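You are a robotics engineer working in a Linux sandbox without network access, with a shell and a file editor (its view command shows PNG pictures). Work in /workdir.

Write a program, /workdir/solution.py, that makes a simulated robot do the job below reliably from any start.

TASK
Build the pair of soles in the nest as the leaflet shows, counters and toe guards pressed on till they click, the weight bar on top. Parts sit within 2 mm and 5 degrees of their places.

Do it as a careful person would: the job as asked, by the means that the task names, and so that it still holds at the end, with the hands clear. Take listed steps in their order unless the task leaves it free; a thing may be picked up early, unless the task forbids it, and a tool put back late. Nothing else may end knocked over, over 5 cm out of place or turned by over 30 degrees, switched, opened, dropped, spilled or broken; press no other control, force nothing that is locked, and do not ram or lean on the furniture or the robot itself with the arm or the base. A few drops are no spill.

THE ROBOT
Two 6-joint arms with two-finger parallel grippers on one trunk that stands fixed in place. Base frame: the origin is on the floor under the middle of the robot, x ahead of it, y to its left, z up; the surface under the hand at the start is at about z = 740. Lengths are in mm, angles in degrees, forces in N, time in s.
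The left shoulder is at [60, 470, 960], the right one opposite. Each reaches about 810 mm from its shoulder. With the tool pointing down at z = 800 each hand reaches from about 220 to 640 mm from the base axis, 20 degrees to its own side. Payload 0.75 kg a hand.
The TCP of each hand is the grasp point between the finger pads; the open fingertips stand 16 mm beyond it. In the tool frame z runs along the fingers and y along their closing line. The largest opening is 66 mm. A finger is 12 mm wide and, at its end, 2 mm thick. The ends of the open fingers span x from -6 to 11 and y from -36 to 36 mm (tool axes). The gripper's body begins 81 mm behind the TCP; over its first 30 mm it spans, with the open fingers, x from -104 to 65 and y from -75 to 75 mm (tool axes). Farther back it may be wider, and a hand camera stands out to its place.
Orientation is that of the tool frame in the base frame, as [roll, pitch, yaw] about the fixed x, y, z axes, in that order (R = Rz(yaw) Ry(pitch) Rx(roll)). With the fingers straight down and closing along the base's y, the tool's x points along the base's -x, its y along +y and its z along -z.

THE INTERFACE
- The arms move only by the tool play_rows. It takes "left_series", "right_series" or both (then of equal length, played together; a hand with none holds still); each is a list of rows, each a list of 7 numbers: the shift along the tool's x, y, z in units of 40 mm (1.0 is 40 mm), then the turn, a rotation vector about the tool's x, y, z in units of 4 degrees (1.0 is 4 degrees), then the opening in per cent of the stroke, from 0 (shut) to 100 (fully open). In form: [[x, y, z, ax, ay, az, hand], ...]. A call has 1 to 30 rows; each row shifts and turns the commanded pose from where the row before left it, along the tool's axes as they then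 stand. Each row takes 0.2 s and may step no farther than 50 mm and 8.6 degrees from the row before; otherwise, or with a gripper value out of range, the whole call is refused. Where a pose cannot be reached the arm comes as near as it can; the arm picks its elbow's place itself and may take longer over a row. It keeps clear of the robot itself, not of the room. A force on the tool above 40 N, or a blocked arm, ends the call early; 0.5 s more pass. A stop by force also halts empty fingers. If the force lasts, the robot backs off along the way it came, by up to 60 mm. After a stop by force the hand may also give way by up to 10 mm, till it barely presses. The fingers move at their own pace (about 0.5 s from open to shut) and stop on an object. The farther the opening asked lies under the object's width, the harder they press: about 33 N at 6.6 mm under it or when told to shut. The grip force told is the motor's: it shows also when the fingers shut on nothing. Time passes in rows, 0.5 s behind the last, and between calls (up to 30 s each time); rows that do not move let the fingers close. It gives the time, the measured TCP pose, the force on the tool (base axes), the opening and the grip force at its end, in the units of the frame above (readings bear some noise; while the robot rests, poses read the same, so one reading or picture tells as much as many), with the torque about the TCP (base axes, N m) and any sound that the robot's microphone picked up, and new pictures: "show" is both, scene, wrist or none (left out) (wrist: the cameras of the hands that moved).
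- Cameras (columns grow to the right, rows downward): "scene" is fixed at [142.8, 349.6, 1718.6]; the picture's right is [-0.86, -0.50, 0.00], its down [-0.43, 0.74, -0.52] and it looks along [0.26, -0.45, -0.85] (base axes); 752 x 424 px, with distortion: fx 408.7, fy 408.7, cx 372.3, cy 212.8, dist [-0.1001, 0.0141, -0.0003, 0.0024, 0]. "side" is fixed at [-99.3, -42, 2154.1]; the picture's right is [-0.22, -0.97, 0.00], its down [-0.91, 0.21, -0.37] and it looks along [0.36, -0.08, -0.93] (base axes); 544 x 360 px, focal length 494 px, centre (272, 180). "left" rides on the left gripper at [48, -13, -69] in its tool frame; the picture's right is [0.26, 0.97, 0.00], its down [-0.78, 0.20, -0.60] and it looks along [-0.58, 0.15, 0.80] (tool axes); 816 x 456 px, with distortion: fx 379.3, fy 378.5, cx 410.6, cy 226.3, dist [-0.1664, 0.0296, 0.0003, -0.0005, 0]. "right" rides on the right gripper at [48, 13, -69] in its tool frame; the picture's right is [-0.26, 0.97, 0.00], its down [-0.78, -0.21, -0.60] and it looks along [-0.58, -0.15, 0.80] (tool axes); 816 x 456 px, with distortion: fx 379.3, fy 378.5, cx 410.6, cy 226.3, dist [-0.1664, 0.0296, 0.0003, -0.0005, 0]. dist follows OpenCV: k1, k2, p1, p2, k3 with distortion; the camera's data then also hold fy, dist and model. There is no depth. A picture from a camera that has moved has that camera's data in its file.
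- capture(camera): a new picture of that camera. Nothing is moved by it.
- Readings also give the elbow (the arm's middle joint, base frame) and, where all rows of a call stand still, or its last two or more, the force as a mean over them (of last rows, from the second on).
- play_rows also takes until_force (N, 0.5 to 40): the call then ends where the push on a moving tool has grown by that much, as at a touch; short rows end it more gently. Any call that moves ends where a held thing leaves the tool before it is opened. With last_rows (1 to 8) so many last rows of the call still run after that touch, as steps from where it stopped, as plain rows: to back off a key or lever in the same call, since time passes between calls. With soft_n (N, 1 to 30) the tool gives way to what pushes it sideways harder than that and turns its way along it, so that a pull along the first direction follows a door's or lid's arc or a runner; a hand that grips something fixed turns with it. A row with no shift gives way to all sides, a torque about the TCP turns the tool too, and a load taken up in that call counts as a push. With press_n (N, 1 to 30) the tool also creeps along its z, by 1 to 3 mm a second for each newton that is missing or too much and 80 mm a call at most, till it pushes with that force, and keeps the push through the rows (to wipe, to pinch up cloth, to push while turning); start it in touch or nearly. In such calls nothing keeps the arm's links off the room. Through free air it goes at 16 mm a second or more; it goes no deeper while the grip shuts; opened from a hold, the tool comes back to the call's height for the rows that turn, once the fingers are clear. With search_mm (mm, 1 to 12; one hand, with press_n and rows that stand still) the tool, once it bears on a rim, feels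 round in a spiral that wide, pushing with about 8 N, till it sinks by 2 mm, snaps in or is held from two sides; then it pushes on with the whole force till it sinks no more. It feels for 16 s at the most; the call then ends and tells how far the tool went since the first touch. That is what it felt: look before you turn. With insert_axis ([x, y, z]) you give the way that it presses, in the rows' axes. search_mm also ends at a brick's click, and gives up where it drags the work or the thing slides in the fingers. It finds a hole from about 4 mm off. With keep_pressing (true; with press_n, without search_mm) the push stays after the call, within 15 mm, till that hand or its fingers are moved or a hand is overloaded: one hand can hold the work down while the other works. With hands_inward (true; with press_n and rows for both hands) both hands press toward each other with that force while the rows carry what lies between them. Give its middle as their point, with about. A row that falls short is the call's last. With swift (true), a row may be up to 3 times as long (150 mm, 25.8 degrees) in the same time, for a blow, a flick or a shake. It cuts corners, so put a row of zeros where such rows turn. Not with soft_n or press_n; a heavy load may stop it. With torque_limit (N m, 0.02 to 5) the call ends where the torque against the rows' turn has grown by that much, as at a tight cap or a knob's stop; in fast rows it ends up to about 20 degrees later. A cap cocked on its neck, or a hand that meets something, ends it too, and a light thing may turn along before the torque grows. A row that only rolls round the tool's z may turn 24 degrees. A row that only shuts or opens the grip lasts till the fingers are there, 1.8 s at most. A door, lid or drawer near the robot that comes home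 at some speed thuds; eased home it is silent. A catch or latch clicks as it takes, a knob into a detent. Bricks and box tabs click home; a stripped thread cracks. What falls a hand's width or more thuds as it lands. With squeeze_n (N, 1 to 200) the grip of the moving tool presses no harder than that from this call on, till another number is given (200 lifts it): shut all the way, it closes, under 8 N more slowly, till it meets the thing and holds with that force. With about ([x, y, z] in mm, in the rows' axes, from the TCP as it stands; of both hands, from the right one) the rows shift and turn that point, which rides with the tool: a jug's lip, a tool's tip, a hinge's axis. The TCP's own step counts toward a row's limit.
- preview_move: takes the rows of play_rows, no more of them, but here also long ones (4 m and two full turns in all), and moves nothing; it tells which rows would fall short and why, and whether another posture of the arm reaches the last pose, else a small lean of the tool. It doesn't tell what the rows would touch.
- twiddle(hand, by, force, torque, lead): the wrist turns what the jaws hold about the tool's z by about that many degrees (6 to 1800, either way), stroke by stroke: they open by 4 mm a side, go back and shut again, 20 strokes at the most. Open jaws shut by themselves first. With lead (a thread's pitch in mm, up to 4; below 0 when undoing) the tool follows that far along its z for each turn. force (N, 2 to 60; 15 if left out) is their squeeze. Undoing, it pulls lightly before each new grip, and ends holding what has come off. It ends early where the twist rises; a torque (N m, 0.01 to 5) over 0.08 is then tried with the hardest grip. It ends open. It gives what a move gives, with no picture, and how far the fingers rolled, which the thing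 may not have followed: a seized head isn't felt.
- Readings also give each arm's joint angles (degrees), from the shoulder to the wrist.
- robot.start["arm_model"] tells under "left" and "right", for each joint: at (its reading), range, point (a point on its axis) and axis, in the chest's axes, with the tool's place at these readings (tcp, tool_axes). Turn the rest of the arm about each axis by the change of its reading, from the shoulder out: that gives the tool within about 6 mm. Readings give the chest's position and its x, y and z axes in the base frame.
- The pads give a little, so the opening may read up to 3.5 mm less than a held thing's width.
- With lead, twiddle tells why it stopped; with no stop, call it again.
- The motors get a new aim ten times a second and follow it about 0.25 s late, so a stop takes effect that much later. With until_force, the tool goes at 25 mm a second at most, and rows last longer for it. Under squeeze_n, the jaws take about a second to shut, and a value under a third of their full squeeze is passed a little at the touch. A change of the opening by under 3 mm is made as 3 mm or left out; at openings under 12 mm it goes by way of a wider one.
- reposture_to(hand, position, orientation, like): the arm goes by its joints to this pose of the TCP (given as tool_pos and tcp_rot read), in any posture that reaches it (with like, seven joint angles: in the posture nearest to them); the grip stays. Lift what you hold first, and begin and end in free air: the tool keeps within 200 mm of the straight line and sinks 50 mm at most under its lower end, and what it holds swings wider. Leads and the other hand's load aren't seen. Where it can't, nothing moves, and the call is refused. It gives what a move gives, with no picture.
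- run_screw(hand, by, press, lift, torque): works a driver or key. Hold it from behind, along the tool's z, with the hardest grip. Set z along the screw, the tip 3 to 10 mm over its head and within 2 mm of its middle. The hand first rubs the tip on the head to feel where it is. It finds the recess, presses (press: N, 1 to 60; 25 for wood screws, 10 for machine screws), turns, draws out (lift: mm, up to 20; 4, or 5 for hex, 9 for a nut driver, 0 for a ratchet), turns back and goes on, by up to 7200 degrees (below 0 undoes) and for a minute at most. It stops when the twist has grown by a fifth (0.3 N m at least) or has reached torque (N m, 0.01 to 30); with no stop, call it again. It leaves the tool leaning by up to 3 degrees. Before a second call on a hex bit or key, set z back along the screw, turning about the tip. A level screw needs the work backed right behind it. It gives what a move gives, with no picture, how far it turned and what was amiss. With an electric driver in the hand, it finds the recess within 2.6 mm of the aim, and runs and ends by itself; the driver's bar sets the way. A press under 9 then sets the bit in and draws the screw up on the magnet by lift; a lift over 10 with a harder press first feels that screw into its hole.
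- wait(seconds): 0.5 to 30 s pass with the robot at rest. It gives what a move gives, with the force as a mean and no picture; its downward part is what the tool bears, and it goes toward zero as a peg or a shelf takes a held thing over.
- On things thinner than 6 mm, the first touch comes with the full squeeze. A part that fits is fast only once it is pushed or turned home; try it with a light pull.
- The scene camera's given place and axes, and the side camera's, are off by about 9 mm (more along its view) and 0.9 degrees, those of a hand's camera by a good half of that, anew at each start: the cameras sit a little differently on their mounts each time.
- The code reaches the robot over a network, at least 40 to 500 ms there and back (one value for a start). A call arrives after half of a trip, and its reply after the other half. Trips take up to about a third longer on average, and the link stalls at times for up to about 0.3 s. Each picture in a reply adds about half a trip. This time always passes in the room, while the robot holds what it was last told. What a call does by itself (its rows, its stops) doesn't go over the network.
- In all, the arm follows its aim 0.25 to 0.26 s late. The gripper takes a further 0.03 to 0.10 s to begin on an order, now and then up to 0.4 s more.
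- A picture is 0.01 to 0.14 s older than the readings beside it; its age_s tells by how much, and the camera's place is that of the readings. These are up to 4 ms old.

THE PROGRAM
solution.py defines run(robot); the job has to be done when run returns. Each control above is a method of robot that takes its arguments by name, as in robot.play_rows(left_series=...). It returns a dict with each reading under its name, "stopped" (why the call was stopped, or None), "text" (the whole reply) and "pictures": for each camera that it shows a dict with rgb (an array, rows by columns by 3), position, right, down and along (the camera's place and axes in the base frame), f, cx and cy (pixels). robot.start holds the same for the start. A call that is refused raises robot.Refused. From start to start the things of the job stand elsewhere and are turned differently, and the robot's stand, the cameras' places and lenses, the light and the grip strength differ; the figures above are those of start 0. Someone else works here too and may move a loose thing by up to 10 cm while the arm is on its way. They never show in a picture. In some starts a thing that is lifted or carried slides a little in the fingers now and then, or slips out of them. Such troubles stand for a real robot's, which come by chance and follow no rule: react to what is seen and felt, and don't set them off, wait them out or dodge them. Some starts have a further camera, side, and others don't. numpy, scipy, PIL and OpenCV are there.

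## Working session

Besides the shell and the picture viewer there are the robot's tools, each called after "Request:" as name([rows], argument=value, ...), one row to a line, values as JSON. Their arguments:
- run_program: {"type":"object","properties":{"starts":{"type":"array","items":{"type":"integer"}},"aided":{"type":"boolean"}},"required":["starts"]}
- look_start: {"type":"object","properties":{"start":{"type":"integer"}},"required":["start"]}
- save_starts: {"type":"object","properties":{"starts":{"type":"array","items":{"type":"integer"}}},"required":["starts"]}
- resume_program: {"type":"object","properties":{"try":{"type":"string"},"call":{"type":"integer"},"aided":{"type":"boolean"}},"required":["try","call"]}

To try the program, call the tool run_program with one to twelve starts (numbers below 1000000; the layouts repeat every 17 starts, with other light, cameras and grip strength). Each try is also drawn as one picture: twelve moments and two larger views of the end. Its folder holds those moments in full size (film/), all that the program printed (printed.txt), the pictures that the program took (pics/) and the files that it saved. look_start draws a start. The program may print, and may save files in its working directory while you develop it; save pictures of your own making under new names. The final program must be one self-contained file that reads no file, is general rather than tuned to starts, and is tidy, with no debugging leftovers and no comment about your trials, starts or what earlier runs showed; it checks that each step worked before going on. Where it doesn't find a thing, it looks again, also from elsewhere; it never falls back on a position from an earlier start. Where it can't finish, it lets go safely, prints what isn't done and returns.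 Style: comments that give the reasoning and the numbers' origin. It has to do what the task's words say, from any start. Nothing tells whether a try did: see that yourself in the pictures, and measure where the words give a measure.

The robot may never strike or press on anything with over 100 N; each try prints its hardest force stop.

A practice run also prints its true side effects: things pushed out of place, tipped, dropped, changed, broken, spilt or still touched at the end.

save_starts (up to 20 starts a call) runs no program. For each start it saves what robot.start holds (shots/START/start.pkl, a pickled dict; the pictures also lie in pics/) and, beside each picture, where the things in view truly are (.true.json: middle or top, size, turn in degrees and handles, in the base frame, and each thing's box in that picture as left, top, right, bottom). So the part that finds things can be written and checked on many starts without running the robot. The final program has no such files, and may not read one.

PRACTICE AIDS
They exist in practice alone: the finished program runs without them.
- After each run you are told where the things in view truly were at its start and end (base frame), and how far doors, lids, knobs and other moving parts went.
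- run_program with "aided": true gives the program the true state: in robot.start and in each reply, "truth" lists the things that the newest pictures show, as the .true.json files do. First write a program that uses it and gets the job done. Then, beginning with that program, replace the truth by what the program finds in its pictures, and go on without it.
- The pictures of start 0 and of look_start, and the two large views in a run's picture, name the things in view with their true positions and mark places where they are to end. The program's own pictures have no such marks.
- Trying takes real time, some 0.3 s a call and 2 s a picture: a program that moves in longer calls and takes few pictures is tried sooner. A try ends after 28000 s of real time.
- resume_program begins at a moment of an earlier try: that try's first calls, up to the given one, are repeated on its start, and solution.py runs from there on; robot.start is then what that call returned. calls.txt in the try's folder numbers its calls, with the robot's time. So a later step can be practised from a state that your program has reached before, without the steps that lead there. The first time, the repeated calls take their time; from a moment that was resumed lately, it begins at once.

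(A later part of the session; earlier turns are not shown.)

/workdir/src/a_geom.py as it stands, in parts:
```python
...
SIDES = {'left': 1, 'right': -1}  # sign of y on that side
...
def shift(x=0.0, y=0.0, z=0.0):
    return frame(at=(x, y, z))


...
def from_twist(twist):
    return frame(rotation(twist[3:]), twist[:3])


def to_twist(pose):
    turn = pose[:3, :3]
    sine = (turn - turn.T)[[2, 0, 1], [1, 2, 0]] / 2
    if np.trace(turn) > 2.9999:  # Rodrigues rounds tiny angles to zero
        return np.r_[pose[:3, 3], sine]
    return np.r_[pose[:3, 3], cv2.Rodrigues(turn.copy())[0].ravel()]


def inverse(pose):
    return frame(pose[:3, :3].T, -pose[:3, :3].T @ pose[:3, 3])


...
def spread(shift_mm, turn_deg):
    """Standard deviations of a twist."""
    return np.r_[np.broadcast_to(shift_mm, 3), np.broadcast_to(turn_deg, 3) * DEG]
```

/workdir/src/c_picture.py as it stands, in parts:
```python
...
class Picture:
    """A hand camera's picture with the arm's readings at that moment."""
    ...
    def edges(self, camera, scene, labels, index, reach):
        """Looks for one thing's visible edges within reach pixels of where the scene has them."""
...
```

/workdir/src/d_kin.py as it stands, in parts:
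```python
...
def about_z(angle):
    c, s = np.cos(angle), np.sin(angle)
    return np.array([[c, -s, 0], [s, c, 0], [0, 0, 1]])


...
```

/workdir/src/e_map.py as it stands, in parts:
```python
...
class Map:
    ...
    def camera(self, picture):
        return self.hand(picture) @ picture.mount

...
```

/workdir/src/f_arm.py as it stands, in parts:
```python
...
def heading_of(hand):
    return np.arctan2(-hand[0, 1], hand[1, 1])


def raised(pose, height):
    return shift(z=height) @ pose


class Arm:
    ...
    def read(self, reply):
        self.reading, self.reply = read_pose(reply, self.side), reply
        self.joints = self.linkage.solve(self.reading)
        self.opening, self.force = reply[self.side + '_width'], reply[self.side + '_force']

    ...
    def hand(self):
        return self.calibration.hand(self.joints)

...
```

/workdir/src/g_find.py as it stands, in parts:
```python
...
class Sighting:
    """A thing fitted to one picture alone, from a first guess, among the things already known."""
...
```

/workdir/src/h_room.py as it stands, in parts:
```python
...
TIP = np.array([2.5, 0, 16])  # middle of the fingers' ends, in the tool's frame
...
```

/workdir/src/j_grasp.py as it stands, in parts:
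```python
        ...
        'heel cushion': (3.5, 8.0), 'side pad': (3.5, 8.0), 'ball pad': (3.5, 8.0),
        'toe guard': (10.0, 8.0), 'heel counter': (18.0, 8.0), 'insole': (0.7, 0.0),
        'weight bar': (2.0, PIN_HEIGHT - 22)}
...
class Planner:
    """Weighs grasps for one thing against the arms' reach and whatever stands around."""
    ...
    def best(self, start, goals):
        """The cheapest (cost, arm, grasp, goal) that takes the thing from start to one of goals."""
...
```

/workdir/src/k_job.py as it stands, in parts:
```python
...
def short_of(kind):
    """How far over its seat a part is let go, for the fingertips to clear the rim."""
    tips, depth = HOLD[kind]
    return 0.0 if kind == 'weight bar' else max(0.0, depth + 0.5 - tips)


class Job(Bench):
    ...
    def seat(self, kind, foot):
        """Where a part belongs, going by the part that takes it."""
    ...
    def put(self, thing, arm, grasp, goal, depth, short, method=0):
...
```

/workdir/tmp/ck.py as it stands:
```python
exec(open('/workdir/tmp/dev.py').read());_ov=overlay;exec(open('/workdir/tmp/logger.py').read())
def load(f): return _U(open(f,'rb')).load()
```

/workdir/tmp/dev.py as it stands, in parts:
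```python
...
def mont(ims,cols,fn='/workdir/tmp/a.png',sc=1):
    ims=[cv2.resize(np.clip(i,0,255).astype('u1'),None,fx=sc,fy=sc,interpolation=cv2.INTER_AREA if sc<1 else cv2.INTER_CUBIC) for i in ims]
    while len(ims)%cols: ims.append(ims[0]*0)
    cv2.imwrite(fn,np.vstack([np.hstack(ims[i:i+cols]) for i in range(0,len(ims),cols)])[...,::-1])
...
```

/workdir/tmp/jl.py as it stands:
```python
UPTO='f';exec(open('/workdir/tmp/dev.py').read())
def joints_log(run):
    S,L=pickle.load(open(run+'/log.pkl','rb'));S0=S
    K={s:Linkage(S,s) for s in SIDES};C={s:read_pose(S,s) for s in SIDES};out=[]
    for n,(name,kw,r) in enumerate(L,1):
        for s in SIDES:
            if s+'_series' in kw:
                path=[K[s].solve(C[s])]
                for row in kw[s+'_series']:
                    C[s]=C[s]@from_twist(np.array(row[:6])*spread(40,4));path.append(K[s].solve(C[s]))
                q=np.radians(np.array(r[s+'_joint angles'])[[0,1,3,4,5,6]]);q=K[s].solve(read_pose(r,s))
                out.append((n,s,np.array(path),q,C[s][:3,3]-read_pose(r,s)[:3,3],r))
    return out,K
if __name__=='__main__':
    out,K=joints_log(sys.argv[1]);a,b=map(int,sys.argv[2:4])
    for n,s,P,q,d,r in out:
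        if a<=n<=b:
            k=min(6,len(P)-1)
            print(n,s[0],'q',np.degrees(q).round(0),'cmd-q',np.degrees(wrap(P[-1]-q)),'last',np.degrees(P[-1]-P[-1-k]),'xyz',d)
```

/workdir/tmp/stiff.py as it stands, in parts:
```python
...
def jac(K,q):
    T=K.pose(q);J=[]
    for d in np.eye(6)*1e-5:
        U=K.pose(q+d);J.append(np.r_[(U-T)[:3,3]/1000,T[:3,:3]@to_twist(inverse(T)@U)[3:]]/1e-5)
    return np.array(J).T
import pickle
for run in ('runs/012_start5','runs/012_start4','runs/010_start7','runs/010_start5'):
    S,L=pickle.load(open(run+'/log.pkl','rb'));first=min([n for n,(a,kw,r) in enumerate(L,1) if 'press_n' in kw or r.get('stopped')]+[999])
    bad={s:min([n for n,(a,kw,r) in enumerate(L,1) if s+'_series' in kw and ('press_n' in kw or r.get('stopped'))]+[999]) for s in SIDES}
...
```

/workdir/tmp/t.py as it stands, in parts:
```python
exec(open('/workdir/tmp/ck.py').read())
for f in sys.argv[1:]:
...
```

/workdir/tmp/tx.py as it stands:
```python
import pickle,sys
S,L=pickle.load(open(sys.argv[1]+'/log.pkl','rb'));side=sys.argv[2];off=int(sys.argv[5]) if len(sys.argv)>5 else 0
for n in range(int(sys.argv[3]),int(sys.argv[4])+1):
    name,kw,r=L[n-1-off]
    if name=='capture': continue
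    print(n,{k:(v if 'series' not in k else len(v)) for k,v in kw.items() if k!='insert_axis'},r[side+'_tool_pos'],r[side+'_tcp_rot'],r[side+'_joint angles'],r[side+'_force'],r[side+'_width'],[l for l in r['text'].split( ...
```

View /workdir/tmp/a.png

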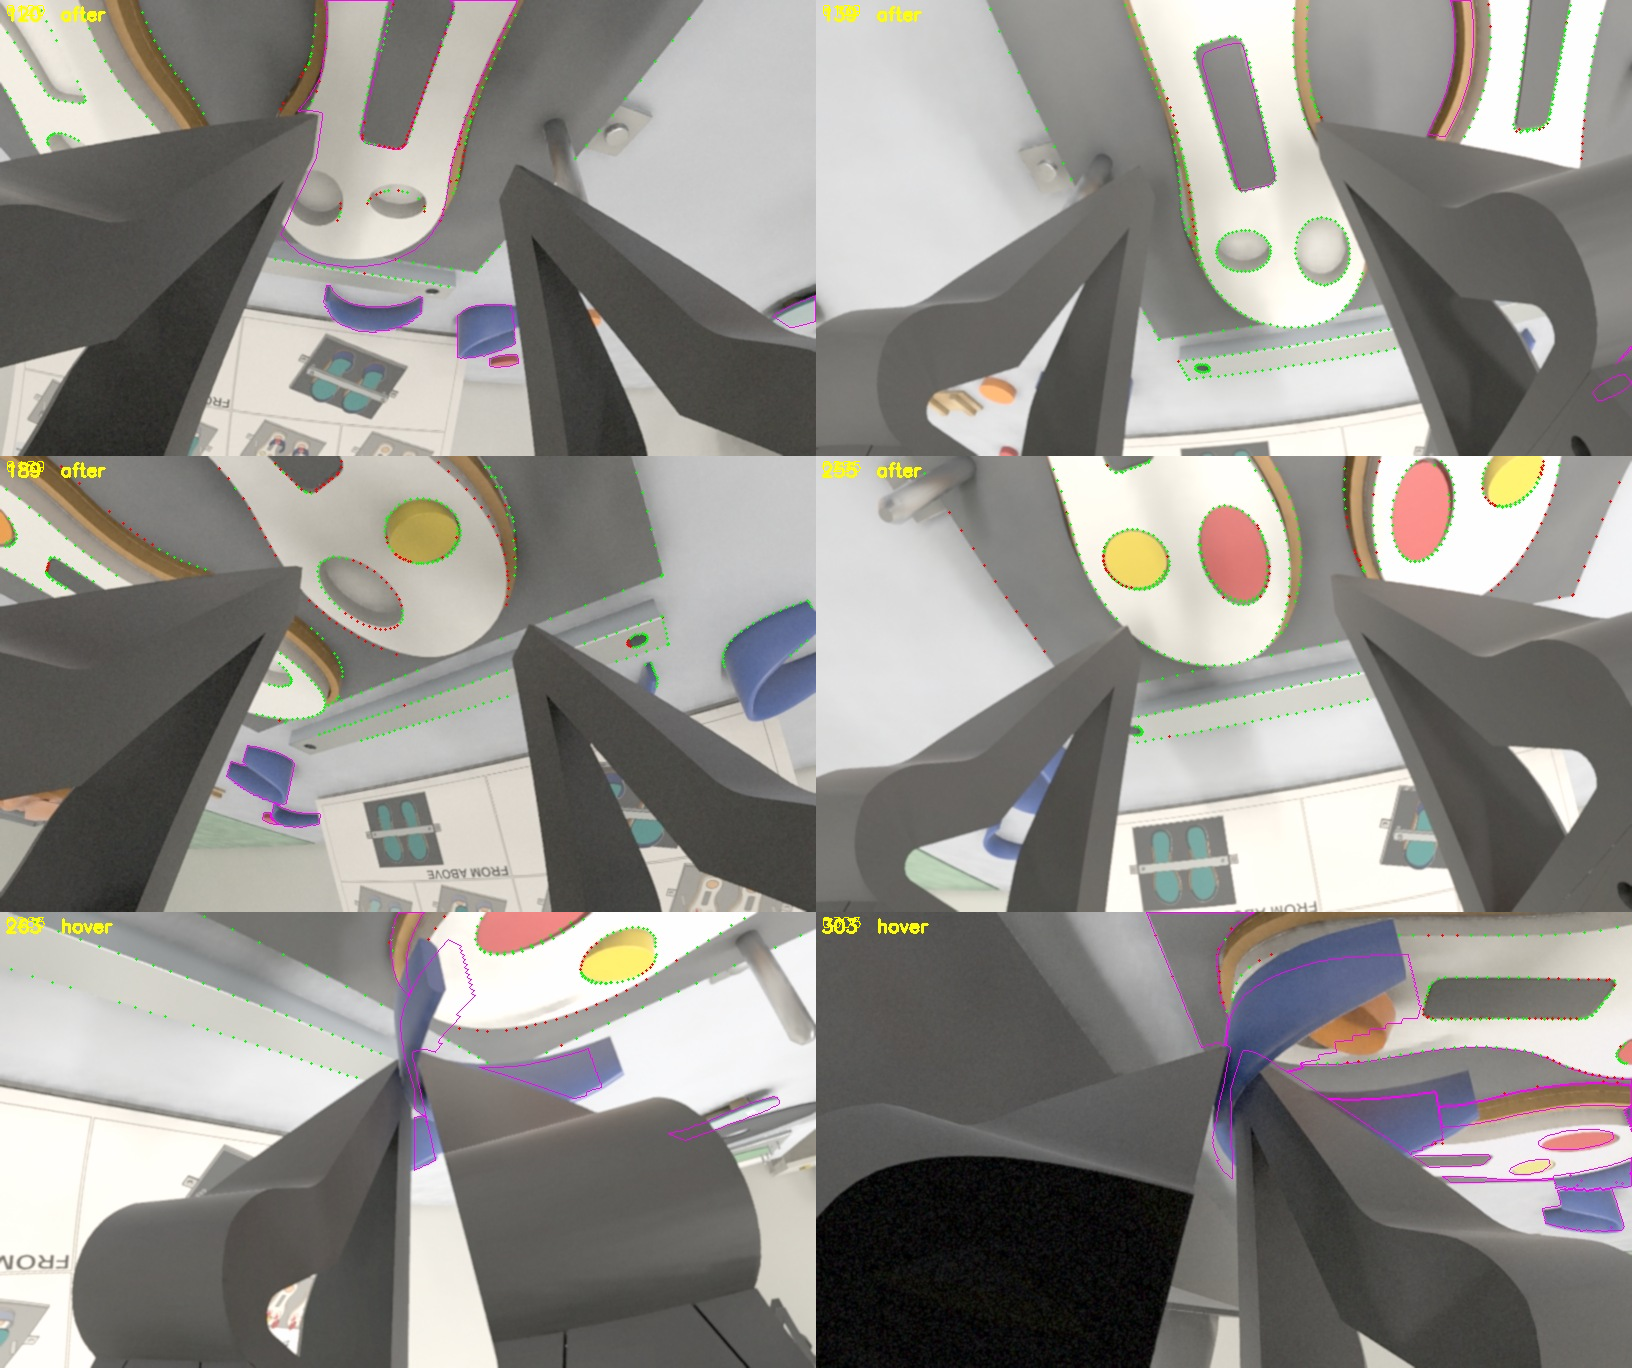

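```bash
cd /workdir; ls runs/012_start5/pics | sed -n 150,160p; ls runs/012_start5/ck; grep -n "guard\|counter" runs/012_start4/out.txt | cut -c1-150; cat > tmp/w1.py <<'E'
exec(open('/workdir/tmp/ck.py').read())
def pic_of(run,B,side,n,L):
    a=B.arms[side];r=L[n-1][2];a.read(dict(r,pictures={}))
    rgb=cv2.imread(glob.glob(f'{run}/pics/{n:03d}_{side}.png')[0])[...,::-1]
    return Picture(a,rgb,a.joints,a.opening)
ims=[]
for run,ck,n,kind,foot in [('runs/012_start5','0255',263,'toe guard','left'),('runs/012_start5','0291',303,'heel counter','left'),('runs/012_start5','0274',281,'toe guard','right'),('runs/012_start5','0314',322,'heel counter','right')]:
    B=load(glob.glob(f'{run}/ck/{ck}*')[0]);S,L=pickle.load(open(run+'/log.pkl','rb'))
    t=next(p for p in B.parts if p.name==foot+' '+kind)
    c,a,g,k=Planner(B,t).best(t.pose,[raised(B.seat(kind,foot),short_of(kind))])
    p=pic_of(run,B,a.side,n,L);B.map.put(t,inverse(g.hand),spread(1,1),a);cam=B.map.camera(p);t0=time.time()
    res=[]
    for tw in [np.zeros(6)]+[s*d for s in (-1,1) for d in np.eye(6)*spread(3,8)]:
        guess=a.hand@shift(*TIP)@from_twist(tw)@shift(*-TIP)@t.value
        s=Sighting(p,cam,t,guess,spread(4,10),[]);res.append((s.share,s.hits,s.edges.expected,s.pose))
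    res.sort(key=lambda r:-r[0]);print(kind,foot,a.side,np.degrees(np.arcsin(g.hand[2,0])),time.time()-t0)
    for r in res[:5]:
        F=g.hand@shift(*TIP);F[:3,:3]=about_z(heading_of(g.hand))
        print('  ',r[1:3],to_twist(inverse(F)@inverse(t.pose)@r[3]@F)/spread(1,1))
    t.value=inverse(a.hand)@res[0][3];ims.append(_ov(B.map,p))
mont(ims,2)
E
python tmp/w1.py
```

```text
176_left.png
180_left.json
180_left.png
181_left.json
181_left.png
186_left.json
186_left.png
189_left.json
189_left.png
192_right.json
192_right.png
0034_141.9.pkl
0049_207.8.pkl
0054_230.5.pkl
0068_263.4.pkl
0086_309.8.pkl
0101_348.5.pkl
0120_396.1.pkl
0139_445.7.pkl
0154_499.3.pkl
0170_540.7.pkl
0189_586.0.pkl
0221_648.0.pkl
0240_703.4.pkl
0255_744.8.pkl
0274_786.9.pkl
0291_834.4.pkl
0314_904.9.pkl
0330_949.9.pkl
0347_991.5.pkl
0364_1034.1.pkl
13:  34   125 left toe guard [526.8   74.76 740.17]
14:  34   125 right toe guard [531.77 -21.35 740.06]
15:  34   125 left heel counter [484.49 277.92 739.92]
16:  34   125 right heel counter [ 486.37 -260.12  740.  ]
242: 242   587 toe guard left [527.22  73.77 740.04] cost 4.57 left -28.0
260: 260   627 toe guard right [532.47 -22.16 739.98] cost 4.33 right -35.0
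281: 279   666 heel counter left [485.17 276.48 739.98] cost 0.95 left 0.0
300: 298   710 heel counter right [ 487.95 -261.45  740.04] cost 0.36 right 0.0
316: 314   749 heel counter right [251.39 -51.3  756.73] cost 0.0 right 0.0Traceback (most recent call last):
  File "/workdir/tmp/w1.py", line 11, in <module>
    p=pic_of(run,B,a.side,n,L);B.map.put(t,inverse(g.hand),spread(1,1),a);cam=B.map.camera(p);t0=time.time()
  File "/workdir/tmp/w1.py", line 4, in pic_of
    rgb=cv2.imread(glob.glob(f'{run}/pics/{n:03d}_{side}.png')[0])[...,::-1]
                   ~~~~~~~~~~~~~~~~~~~~~~~~~~~~~~~~~~~~~~~~~~~^^^
IndexError: list index out of range
```

```bash
cd /workdir; ls runs/012_start5/pics | grep png | tr '\n' ' ' | cut -c600-1500; grep -n "" runs/012_start5/calls.txt | sed -n 260,268p | cut -c1-160
```

```text
ght.png 083_right.png 084_right.png 089_right.png 092_right.png 096_left.png 097_left.png 103_left.png 104_left.png 110_left.png 113_left.png 115_right.png 117_right.png 121_right.png 122_right.png 127_right.png 130_right.png 132_left.png 134_left.png 140_left.png 141_left.png 148_left.png 151_left.png 154_right.png 155_right.png 162_right.png 164_right.png 169_right.png 172_right.png 175_left.png 176_left.png 180_left.png 181_left.png 186_left.png 189_left.png 192_right.png 193_right.png 199_right.png 200_right.png 204_right.png 207_right.png 209_left.png 210_left.png 218_left.png 219_left.png 224_left.png 227_left.png 230_right.png 231_right.png 236_right.png 237_right.png 258_right.png 261_right.png 265_left.png 266_left.png 273_left.png 274_left.png 279_left.png 282_left.png 285_right.png 286_right.png 290_right.png 291_right.png 295_right.png 298_right.png 299_right.png 300_right.png
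260:260 759.0 s play_rows
261:261 760.4 s play_rows
262:262 761.7 s play_rows
263:263 765.3 s play_rows
264:264 768.0 s play_rows
265:265 770.8 s play_rows
266:266 773.0 s play_rows
267:267 775.3 s play_rows
268:268 777.1 s play_rows
```

```bash
cd /workdir; cat >> tmp/ck.py <<'E'
def pic_of(run,B,n,side=None):
    S,L=pickle.load(open(run+'/log.pkl','rb'));fs=[f for f in sorted(glob.glob(run+'/pics/*.png'),key=lambda f:(int(os.path.basename(f).split('_')[0]),f)) if '/000_' not in f]
    ks=[(m,c) for m,(_,_,r) in enumerate(L,1) for c in sorted(r.get('pictures') or {})];fs=fs[len(fs)-len(ks):]
    (m,side),f=next(x for x in zip(ks,fs) if x[0][0]==n);a=B.arms[side]
    r=next(r for _,_,r in L[n-1::-1] if side+'_width' in r);a.read(dict(r,pictures={}))
    return Picture(a,cv2.imread(f)[...,::-1],a.joints,a.opening)
E
sed -i '2,5d; s/pic_of(run,B,a.side,n,L)/pic_of(run,B,n)/' tmp/w1.py; python tmp/w1.py
```

```text
toe guard left right -35.0 0.05866599082946777
   (20, 27) [0.97 0.03 0.16 0.47 1.25 9.58]
   (20, 33) [ 2.15  0.02 -1.76  0.39  3.17  9.44]
   (19, 30) [ 1.86 -0.18 -0.89  0.07  1.85  9.06]
   (12, 36) [ 0.01 -0.1  -2.27 -3.23 -2.98  2.71]
   (10, 30) [-4.38 -0.14  0.96 -0.47 -4.11  2.  ]
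heel counter left left -28.0 0.10927915573120117
   (49, 50) [ 0.17 -0.45  1.71  0.12 -0.72 11.79]
   (49, 50) [ 0.19 -0.46  1.67  0.14 -0.61 11.81]
   (48, 49) [ 0.18 -0.48  1.67  0.17 -0.61 11.81]
   (48, 49) [ 0.18 -0.46  1.71  0.11 -0.64 11.8 ]
   (46, 47) [ 0.09 -0.54  1.83  0.15 -0.61 11.8 ]
toe guard right right 20.0 0.11657500267028809
   (40, 46) [-0.72  0.32  1.32 -0.83  0.18  2.49]
   (36, 44) [ 2.02 -1.24 -3.54  0.19 -1.08 -5.01]
   (36, 44) [-0.72  0.3   1.21 -0.87  0.02  2.47]
   (35, 43) [-0.76  0.25  1.1  -0.89 -0.07  2.49]
   (33, 42) [ 1.51 -0.37 -0.19  0.27 -1.67 -2.83]
heel counter right right 0.0 0.12866640090942383
   (49, 49) [ 0.55  0.4   0.81 -0.74 -0.24 -0.48]
   (48, 48) [ 0.64  0.41  0.8  -0.73 -0.1  -0.59]
   (48, 48) [ 0.55  0.42  0.97 -0.65 -0.19 -0.51]
   (47, 47) [ 0.48  0.42  0.89 -0.77 -0.16 -0.37]
   (48, 49) [ 0.47  0.42  0.89 -0.77 -0.18 -0.35]
```

```bash
cd /workdir; python tmp/stiff.py; sed -n 242,315p runs/012_start4/out.txt | cut -c1-210; python tmp/tx.py runs/012_start5 right 285 288;  python tmp/tx.py runs/012_start5 right 324 327
```

```text
012_start5 left 75 -0.16 +0.20 (0.52, sd e 0.21) | 1.25 -0.30 (1.06, sd e 0.79) | 2.15 -0.01 (1.68, sd e 0.45) | 0.07 +0.01 (0.20, sd e 0.68) | 0.99 +0.45 (1.19, sd e 0.38) | 0.01 -0.01 (0.04, sd e 0.49)
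012_start5 right 139 0.38 -0.01 (0.33, sd e 0.20) | 1.23 -1.16 (1.57, sd e 0.74) | 2.36 -0.02 (1.40, sd e 0.40) | 0.02 +0.01 (0.11, sd e 0.87) | 0.98 -0.10 (0.79, sd e 0.34) | -0.01 +0.00 (0.03, sd e 0.77)
012_start4 left 77 0.07 +0.12 (0.33, sd e 0.16) | 1.36 -0.59 (0.91, sd e 0.79) | 2.21 -0.65 (1.23, sd e 0.41) | -0.00 +0.01 (0.12, sd e 0.63) | 1.02 +0.34 (0.83, sd e 0.33) | -0.00 -0.01 (0.04, sd e 0.47)
012_start4 right 131 0.28 -0.01 (0.34, sd e 0.20) | 0.38 -0.35 (2.07, sd e 1.50) | 1.27 -0.50 (2.07, sd e 0.71) | 0.00 +0.04 (0.14, sd e 2.35) | 0.15 -0.16 (1.04, sd e 1.01) | -0.00 +0.01 (0.05, sd e 2.43)
010_start7 left 46 0.09 -0.07 (0.30, sd e 0.19) | 1.65 -0.42 (0.70, sd e 0.67) | 1.30 -0.10 (1.32, sd e 0.38) | 0.12 -0.01 (0.14, sd e 0.41) | 0.34 +0.05 (0.67, sd e 0.28) | 0.00 -0.01 (0.03, sd e 0.37)
010_start7 right 35 0.34 -0.07 (0.34, sd e 0.16) | 0.87 -1.14 (0.92, sd e 0.49) | 1.34 -0.35 (1.37, sd e 0.48) | 0.03 +0.00 (0.12, sd e 0.37) | 0.95 -0.03 (0.80, sd e 0.33) | 0.01 +0.02 (0.03, sd e 0.30)
010_start5 left 47 -0.10 +0.04 (0.32, sd e 0.18) | 1.56 -0.27 (0.82, sd e 0.71) | 2.04 -0.51 (1.07, sd e 0.31) | 0.14 -0.01 (0.15, sd e 0.58) | 0.69 -0.04 (0.58, sd e 0.30) | 0.00 -0.02 (0.03, sd e 0.50)
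010_start5 right 43 0.31 -0.02 (0.25, sd e 0.22) | 1.08 -0.56 (0.86, sd e 0.66) | 2.11 +0.08 (0.95, sd e 0.27) | 0.05 +0.05 (0.11, sd e 0.72) | 0.31 -0.21 (0.53, sd e 0.29) | 0.01 +0.01 (0.03, sd e 0.68)
 242   587 toe guard left [527.22  73.77 740.04] cost 4.57 left -28.0
 244   597  view (47, 47) [ 0.16  0.03  0.01 -0.01  0.01 -0.12]
 245   599  close (59, 60) [-0.24  0.18  0.01 -0.01 -0.    0.09] [527.19  73.99 740.06]
 245   599   settle [-1.57 -1.02 -1.11] 1.97
 246   602   settle [-1.07 -0.84 -0.91] 1.43
 247   603   lower [-0.4   0.24 -0.94] [-6.1, 2.8, 3.5] None
 248   604  grip 3.1 3.4 33.3 [ 0.1   0.53 -1.13] [-0.1, 0.7, 3.4]
 249   605  lifted 3.1 [10.6, -6.1, -5.8]
 250   608  hover (25, 25) [-0.77  0.18 -0.5  -1.61 -0.88 -6.33] off [ 3.07 -3.71 24.51 -1.86 -1.44 -6.35] 3.1
 251   611  hover (25, 26) [-1.28  0.13  0.19  0.37  0.65 -1.16] off [-3.24  2.4   9.39  0.86  1.18 -0.66] 3.1
 251   611   settle [-2.46  3.15 -1.77] 5.27
 252   613   settle [ 0.71 -1.09  1.19] 1.46
 253   615   settle [ 0.13  0.63 -0.48] 0.87
 254   617   lower [ 0.83 -1.54  0.81] [-0.5, 1.1, 3.9] None
 254   617  first [ 0.68 -1.69  0.26 -0.39 -0.04 -0.49]
 255   617  down [ 0.68 -1.69  0.26 -0.39 -0.04 -0.49] 3.1
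 257   622  press [13.05 -8.02 -8.22 -2.96 -2.46 -0.66] [-9.4, 16.8, 28.0] ['time_s: 621.5', "left joints allow a turn about the tool's z of: [150.0, -220.0]"]
 260   627  after (0, 18) [13.37 -7.54 -8.27 -2.98 -2.45 -0.58] [413.94  35.46 755.06]
 260   627 toe guard right [532.47 -22.16 739.98] cost 4.33 right -35.0
 262   638  view (37, 39) [ 0.16 -0.25  0.01  0.01  0.01  0.02]
 263   640  close (40, 46) [ 0.06 -0.07  0.01  0.02  0.    0.13] [532.59 -22.53 740.01]
 263   640   settle [-1.2   1.18  0.23] 1.74
 264   642   settle [-0.01  2.44  0.84] 2.58
 265   644   settle [ 0.01 -0.89 -1.34] 0.98
 266   646   lower [-0.64 -0.56  0.28] [-6.2, -4.5, 4.9] None
 267   647  grip 3.4 3.4 33.4 [-0.44 -0.55  0.19] [-8.5, -7.4, 3.3]
 268   648  lifted 3.4 [9.7, 8.6, -6.2]
 269   651  hover (23, 26) [-0.6  -0.99 -0.55  0.38 -0.05  4.77] off [ 2.46 -0.31 25.55  0.69 -0.63  5.08] 3.4
 270   653  hover (27, 28) [ 0.65  0.17 -0.79 -0.67 -0.67 -0.74] off [ 0.83  0.19 12.39 -0.7  -0.42 -0.78] 3.4
 270   653   settle [0.36 0.41 1.68] 1.36
 271   655   settle [-2.27  1.78 -0.47] 2.86
 272   657   settle [ 0.8  -0.39  0.26] 0.85
 273   658   lower [ 1.46 -1.29  2.11] [-1.9, -1.8, 7.8] None
 273   658  first [ 1.67 -1.15  1.61  0.1  -0.11 -0.54]
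 274   658  down [ 1.67 -1.15  1.61  0.1  -0.11 -0.54] 3.4
   ## heard: snap
   ## stopped stopped in row 8 (right hand): the force on the tool passed its limit at 40 N (the readings are from after the stop); the commanded pose is now the measured one
 276   661  press [ 5.39  3.5  -2.29  1.3  -1.89  0.72] [-2.9, -3.8, 5.9] ['time_s: 660.8', "right joints allow a turn about the tool's z of: [250.0, -100.0]", 'heard: snap', 'stops so far: 1, the hardest at 40
 279   666  after (29, 43) [ 3.91  4.34 -4.89  6.09 -3.83 -1.68] [404.47 -50.9  753.08]
 279   666 heel counter left [485.17 276.48 739.98] cost 0.95 left 0.0
 282   679  view (63, 70) [-0.02 -0.58  0.03 -0.01  0.01  0.1 ]
 283   681  close (54, 59) [ 0.03  0.07  0.01 -0.    0.01  0.07] [484.75 276.76 740.03]
 283   681   settle [-1.31 -1.43 -0.5 ] 1.97
 284   683   settle [-0.13  0.17 -0.3 ] 0.26
 285   685   lower [1.99 0.01 2.  ] [2.0, -1.4, 5.2] None
 286   686   lower [ 0.58  0.19 -0.3 ] [2.5, -0.9, 3.9] None
 287   687  grip 3.9 3.4 32.8 [ 0.27 -0.22 -0.61] [1.6, -0.3, 5.4]
 288   688  lifted 3.9 [4.5, -0.8, -5.8]
 289   694  hover (31, 42) [-1.95  1.22 -0.04  0.14  0.29  2.86] off [-0.41  1.41 21.43  0.14 -0.09  2.39] 3.9
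 290   696  hover (30, 43) [-0.2   0.06  0.05  0.24  0.29  0.  ] off [ 0.89  0.24 11.21  0.82  0.27  0.14] 3.9
 290   696   settle [ 1.01  1.12 -0.06] 1.89
 291   699   settle [-0.4  -0.83 -0.23] 1.16
 292   700   lower [-0.95  0.38  0.69] [-1.0, 4.2, 6.8] None
 292   700  first [-1.03  0.38  0.22  0.1   0.17 -0.07]
 293   700  down [-1.03  0.38  0.22  0.1   0.17 -0.07] 3.9
   ## heard: snap
 295   705  press [ 0.97 -5.13 -8.42 -1.38 -0.4   0.23] [-4.3, 11.9, 27.6] ['time_s: 705.0', "left joints allow a turn about the tool's z of: [190.0, -150.0]", 'heard: snap', 'stops so far: 1, the hardest at 40
 298   710  after (33, 59) [ 1.25 -0.61 -3.19  6.21  0.86 -0.62] [251.19  43.71 757.52]
 298   710 heel counter right [ 487.95 -261.45  740.04] cost 0.36 right 0.0
 301   724  view (75, 78) [-0.08 -0.5  -0.05  0.    0.01  0.01]
 302   726  close (54, 60) [-0.05  0.1  -0.06  0.    0.01  0.2 ] [ 488.37 -261.49  739.93]
 302   726   settle [ 0.57 -0.3   0.94] 0.7
 303   728   lower [-0.15 -0.27 -1.01] [0.6, -0.9, 4.7] None
 304   729  grip 3.4 3.4 32.8 [-1.06 -0.85 -1.6 ] [-8.1, -4.2, 2.8]
 305   730  lifted 3.4 [2.9, 0.7, -6.1]
 306   736  hover (42, 48) [-0.09  0.46  0.23 -0.44  0.13  0.51] off [-0.12 -0.94 21.71 -0.81  0.14  0.56] 3.4
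 307   738  hover (46, 47) [ 0.13 -0.01 -0.04  0.13 -0.27 -0.14] off [-0.43  0.11 12.65  0.28 -0.36 -0.11] 3.4
 307   738   settle [-0.63 -0.    1.54] 0.51
 308   740   lower [-0.89 -1.07  1.05] [-3.5, -10.0, 7.5] None
 308   740  first [-0.78 -1.15  0.67 -0.27 -0.13  0.16]
 309   740  down [-0.78 -1.15  0.67 -0.27 -0.13  0.16] 3.4
 311   745  press [-0.09  3.65 -1.05  0.95 -0.19 -0.29] [-7.1, -13.6, 28.9] ['time_s: 745.3', "right joints allow a turn about the tool's z of: [170.0, -170.0]", 'stops so far: 1, the hardest at 40 N']
   ## stopped stopped in row 5 (right hand): the arm was blocked (arm near the robot's body); the commanded pose is now the measured one
 314   749 SETBACK stopped in row 5 (right hand): the arm was blocked (arm near the robot's body); the commanded pose is now the measured one
285 {'right_series': 4} [415.8, -168.3, 787.4] [178.5, -21.7, 70.3] [35.7, 29.0, 0.0, 108.3, 25.6, 25.9, 124.1] [-4.4, -3.1, 8.5] 3.4 ["right joints allow a turn about the tool's z of: [50.0, -300.0]", 'stops so far: 1, the hardest at 40 N']
287 {'right_series': 20, 'press_n': 25} [416.6, -167.4, 785.8] [178.1, -22.4, 71.1] [35.6, 29.3, 0.0, 108.5, 27.4, 25.1, 121.6] [-5.1, -4.2, 6.6] 3.4 ["right joints allow a turn about the tool's z of: [50.0, -290.0]", 'heard: snap', 'stops so far: 2, the hardest at 40 N', 'stopped in row 5 (right hand): the force on the tool passed its limit at 40 N (the readings are from after the stop); the commanded pose is now the measured one']
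324 {'right_series': 5} [227.5, -150.5, 792.4] [-179.6, 1.2, -99.1] [62.3, 20.6, 0.0, 118.8, -0.1, 39.4, -18.5] [-2.4, -1.1, 9.0] 3.4 ["right joints allow a turn about the tool's z of: [190.0, -150.0]", 'stops so far: 2, the hardest at 40 N']
326 {'right_series': 20, 'press_n': 25} [227.9, -147.7, 790.2] [-179.5, 2.0, -99.2] [62.4, 20.9, 0.0, 118.9, 0.2, 38.1, -18.5] [-5.6, -6.5, 29.5] 3.7 ["right joints allow a turn about the tool's z of: [190.0, -150.0]", 'heard: snap', 'stops so far: 2, the hardest at 40 N']
```

```bash
cd /workdir; cat > tmp/stiff2.py <<'E'
exec(open('/workdir/tmp/stiff.py').read().split("import pickle")[0])
for run in sorted(glob.glob('runs/015_*'))+sorted(glob.glob('runs/016_*')):
    out,K=joints_log(run)
    for s in SIDES:
        O=[o for o in out if o[1]==s][3:]
        E=np.degrees([o[2][-1]-o[3] for o in O]);T=np.array([jac(K[s],o[3]).T@np.r_[o[5][s+'_force'],o[5][s+'_wrist_torque']] for o in O])
        r=[]
        for j in range(6):
            p=np.polyfit(E[:,j],T[:,j],1);r.append('%.3f %+.2f (res %.2f sd %.2f)'%(-p[0],p[1],np.std(T[:,j]-np.polyval(p,E[:,j])),E[:,j].std()))
        print(run[-10:],s[0],' | '.join(r))
        if run[-8:]=='5_start1' and s=='right':
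            for j in (0,3,4): print(np.c_[E[:,j],T[:,j]][32*j:32*j+40].T)
E
python tmp/stiff2.py
```

```text
015_start1 l 1.036 +0.07 (res 0.30 sd 0.09) | 1.300 +0.50 (res 0.63 sd 0.53) | 2.584 -0.89 (res 1.32 sd 0.21) | 0.058 -0.01 (res 0.09 sd 0.21) | 0.891 -0.04 (res 0.64 sd 0.18) | 0.069 +0.00 (res 0.04 sd 0.26)
015_start1 r 0.742 +0.05 (res 0.24 sd 0.09) | 1.072 -0.05 (res 0.64 sd 0.57) | 3.123 +0.58 (res 1.28 sd 0.22) | 0.188 +0.12 (res 0.10 sd 0.16) | 1.952 -0.63 (res 0.69 sd 0.18) | 0.022 -0.00 (res 0.04 sd 0.20)
[[ 0.11  0.15  0.2   0.1   0.15  0.09  0.14  0.06  0.08  0.   -0.11 -0.22 -0.2  -0.25 -0.31 -0.23 -0.12 -0.07 -0.19 -0.07 -0.11 -0.17 -0.09 -0.14 -0.19 -0.12 -0.18 -0.19 -0.18 -0.19 -0.17 -0.13
  -0.09 -0.06 -0.06 -0.1  -0.05 -0.11 -0.11 -0.07]
 [-0.13 -0.42 -0.27 -0.16 -0.11 -0.03 -0.12 -0.16 -0.13  0.12  0.04  0.65  0.51  0.26  0.04  0.45 -0.04  0.33  0.33  0.23  0.29  0.39  0.34  0.19  0.01  0.24  0.14  0.09  0.03  0.32 -0.23  0.2
   0.46  0.36  0.19 -0.48  0.07  0.04 -0.22  0.24]]
[[ 0.7   0.78  0.78  0.97  0.63  0.86  1.01  1.17  0.55  0.71  0.85  1.01  1.16  0.86  0.56  0.34  0.38  0.16  0.2   0.32  0.27  0.13  0.09  0.13  0.68  0.53  0.53  0.37  0.22  0.32  0.17  0.27
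   0.38  0.26  0.32  0.2   0.37  0.61  0.61  0.61]
 [ 0.07 -0.08 -0.01 -0.07 -0.04 -0.07 -0.31 -0.25 -0.24 -0.02 -0.07 -0.25 -0.13  0.03 -0.06  0.07  0.07  0.04  0.   -0.11 -0.03  0.26  0.02  0.25  0.02  0.12 -0.1  -0.02  0.13  0.12  0.22  0.04
   0.03  0.01 -0.04  0.02  0.07 -0.09 -0.1   0.05]]
[[-0.06 -0.08 -0.06 -0.04 -0.05 -0.07 -0.26 -0.16 -0.05  0.07 -0.16 -0.05  0.07 -0.01  0.11 -0.03 -0.18 -0.36 -0.65 -0.33 -0.48 -0.66 -0.75 -0.3  -0.57 -0.54 -0.71 -0.26 -0.38 -0.52 -0.65 -0.69
  -0.82 -0.82 -0.46 -0.74 -0.8  -0.63 -0.66 -0.46]
 [-0.41 -0.1  -0.33 -0.37 -0.43  0.25  0.31 -0.12 -0.16 -0.74  0.17 -0.68 -0.49 -0.52 -0.71 -0.88  0.27  0.3   0.49 -0.99  0.23  0.07  1.15  0.23  0.4   1.18  1.1  -0.18  0.04  0.34  0.19  0.32
   0.28  0.38  0.32  1.35  1.14  0.54  0.59 -0.44]]
015_start2 l 0.844 +0.10 (res 0.28 sd 0.08) | 1.327 +0.23 (res 0.62 sd 0.54) | 3.943 -0.58 (res 1.16 sd 0.17) | 0.097 -0.02 (res 0.07 sd 0.23) | 0.583 -0.06 (res 0.60 sd 0.21) | 0.045 +0.02 (res 0.04 sd 0.30)
015_start2 r 0.620 +0.10 (res 0.21 sd 0.09) | 1.039 -0.20 (res 0.58 sd 0.54) | 0.862 +0.30 (res 1.35 sd 0.23) | 0.212 +0.02 (res 0.10 sd 0.15) | 1.750 -0.64 (res 0.64 sd 0.22) | 0.017 -0.01 (res 0.04 sd 0.16)
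015_start3 l 0.425 +0.03 (res 0.26 sd 0.08) | 1.196 +0.41 (res 0.57 sd 0.62) | 2.039 -0.74 (res 1.26 sd 0.17) | 0.046 +0.01 (res 0.08 sd 0.26) | 1.213 +0.03 (res 0.62 sd 0.22) | 0.029 +0.00 (res 0.04 sd 0.34)
015_start3 r 0.754 +0.04 (res 0.23 sd 0.10) | 1.047 +0.05 (res 0.55 sd 0.55) | 3.005 +0.25 (res 1.10 sd 0.18) | 0.246 +0.10 (res 0.11 sd 0.15) | 1.113 -0.23 (res 0.62 sd 0.19) | 0.025 +0.00 (res 0.04 sd 0.21)
016_start1 l 0.621 -0.05 (res 0.29 sd 0.16) | 1.751 +0.36 (res 0.79 sd 0.10) | 3.854 -0.70 (res 1.15 sd 0.31) | 0.218 -0.03 (res 0.09 sd 0.22) | 2.276 -0.53 (res 0.59 sd 0.30) | 0.061 -0.05 (res 0.05 sd 0.32)
016_start1 r 0.556 -0.11 (res 0.23 sd 0.11) | -4.390 -1.81 (res 0.81 sd 0.05) | 3.780 -1.30 (res 1.28 sd 0.34) | 0.479 +0.25 (res 0.13 sd 0.16) | 2.594 -0.67 (res 0.69 sd 0.27) | 0.068 -0.06 (res 0.04 sd 0.22)
016_start2 l 0.814 -0.09 (res 0.25 sd 0.16) | 2.670 +0.35 (res 0.68 sd 0.15) | 5.053 +0.27 (res 1.05 sd 0.26) | 0.136 -0.07 (res 0.09 sd 0.20) | 2.788 -0.51 (res 0.58 sd 0.26) | 0.110 -0.02 (res 0.05 sd 0.30)
016_start2 r 0.458 -0.08 (res 0.22 sd 0.13) | 1.047 -0.45 (res 0.77 sd 0.09) | 3.371 -1.46 (res 1.15 sd 0.31) | 0.531 +0.04 (res 0.12 sd 0.15) | 2.750 -0.16 (res 0.51 sd 0.24) | 0.108 -0.06 (res 0.04 sd 0.26)
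```

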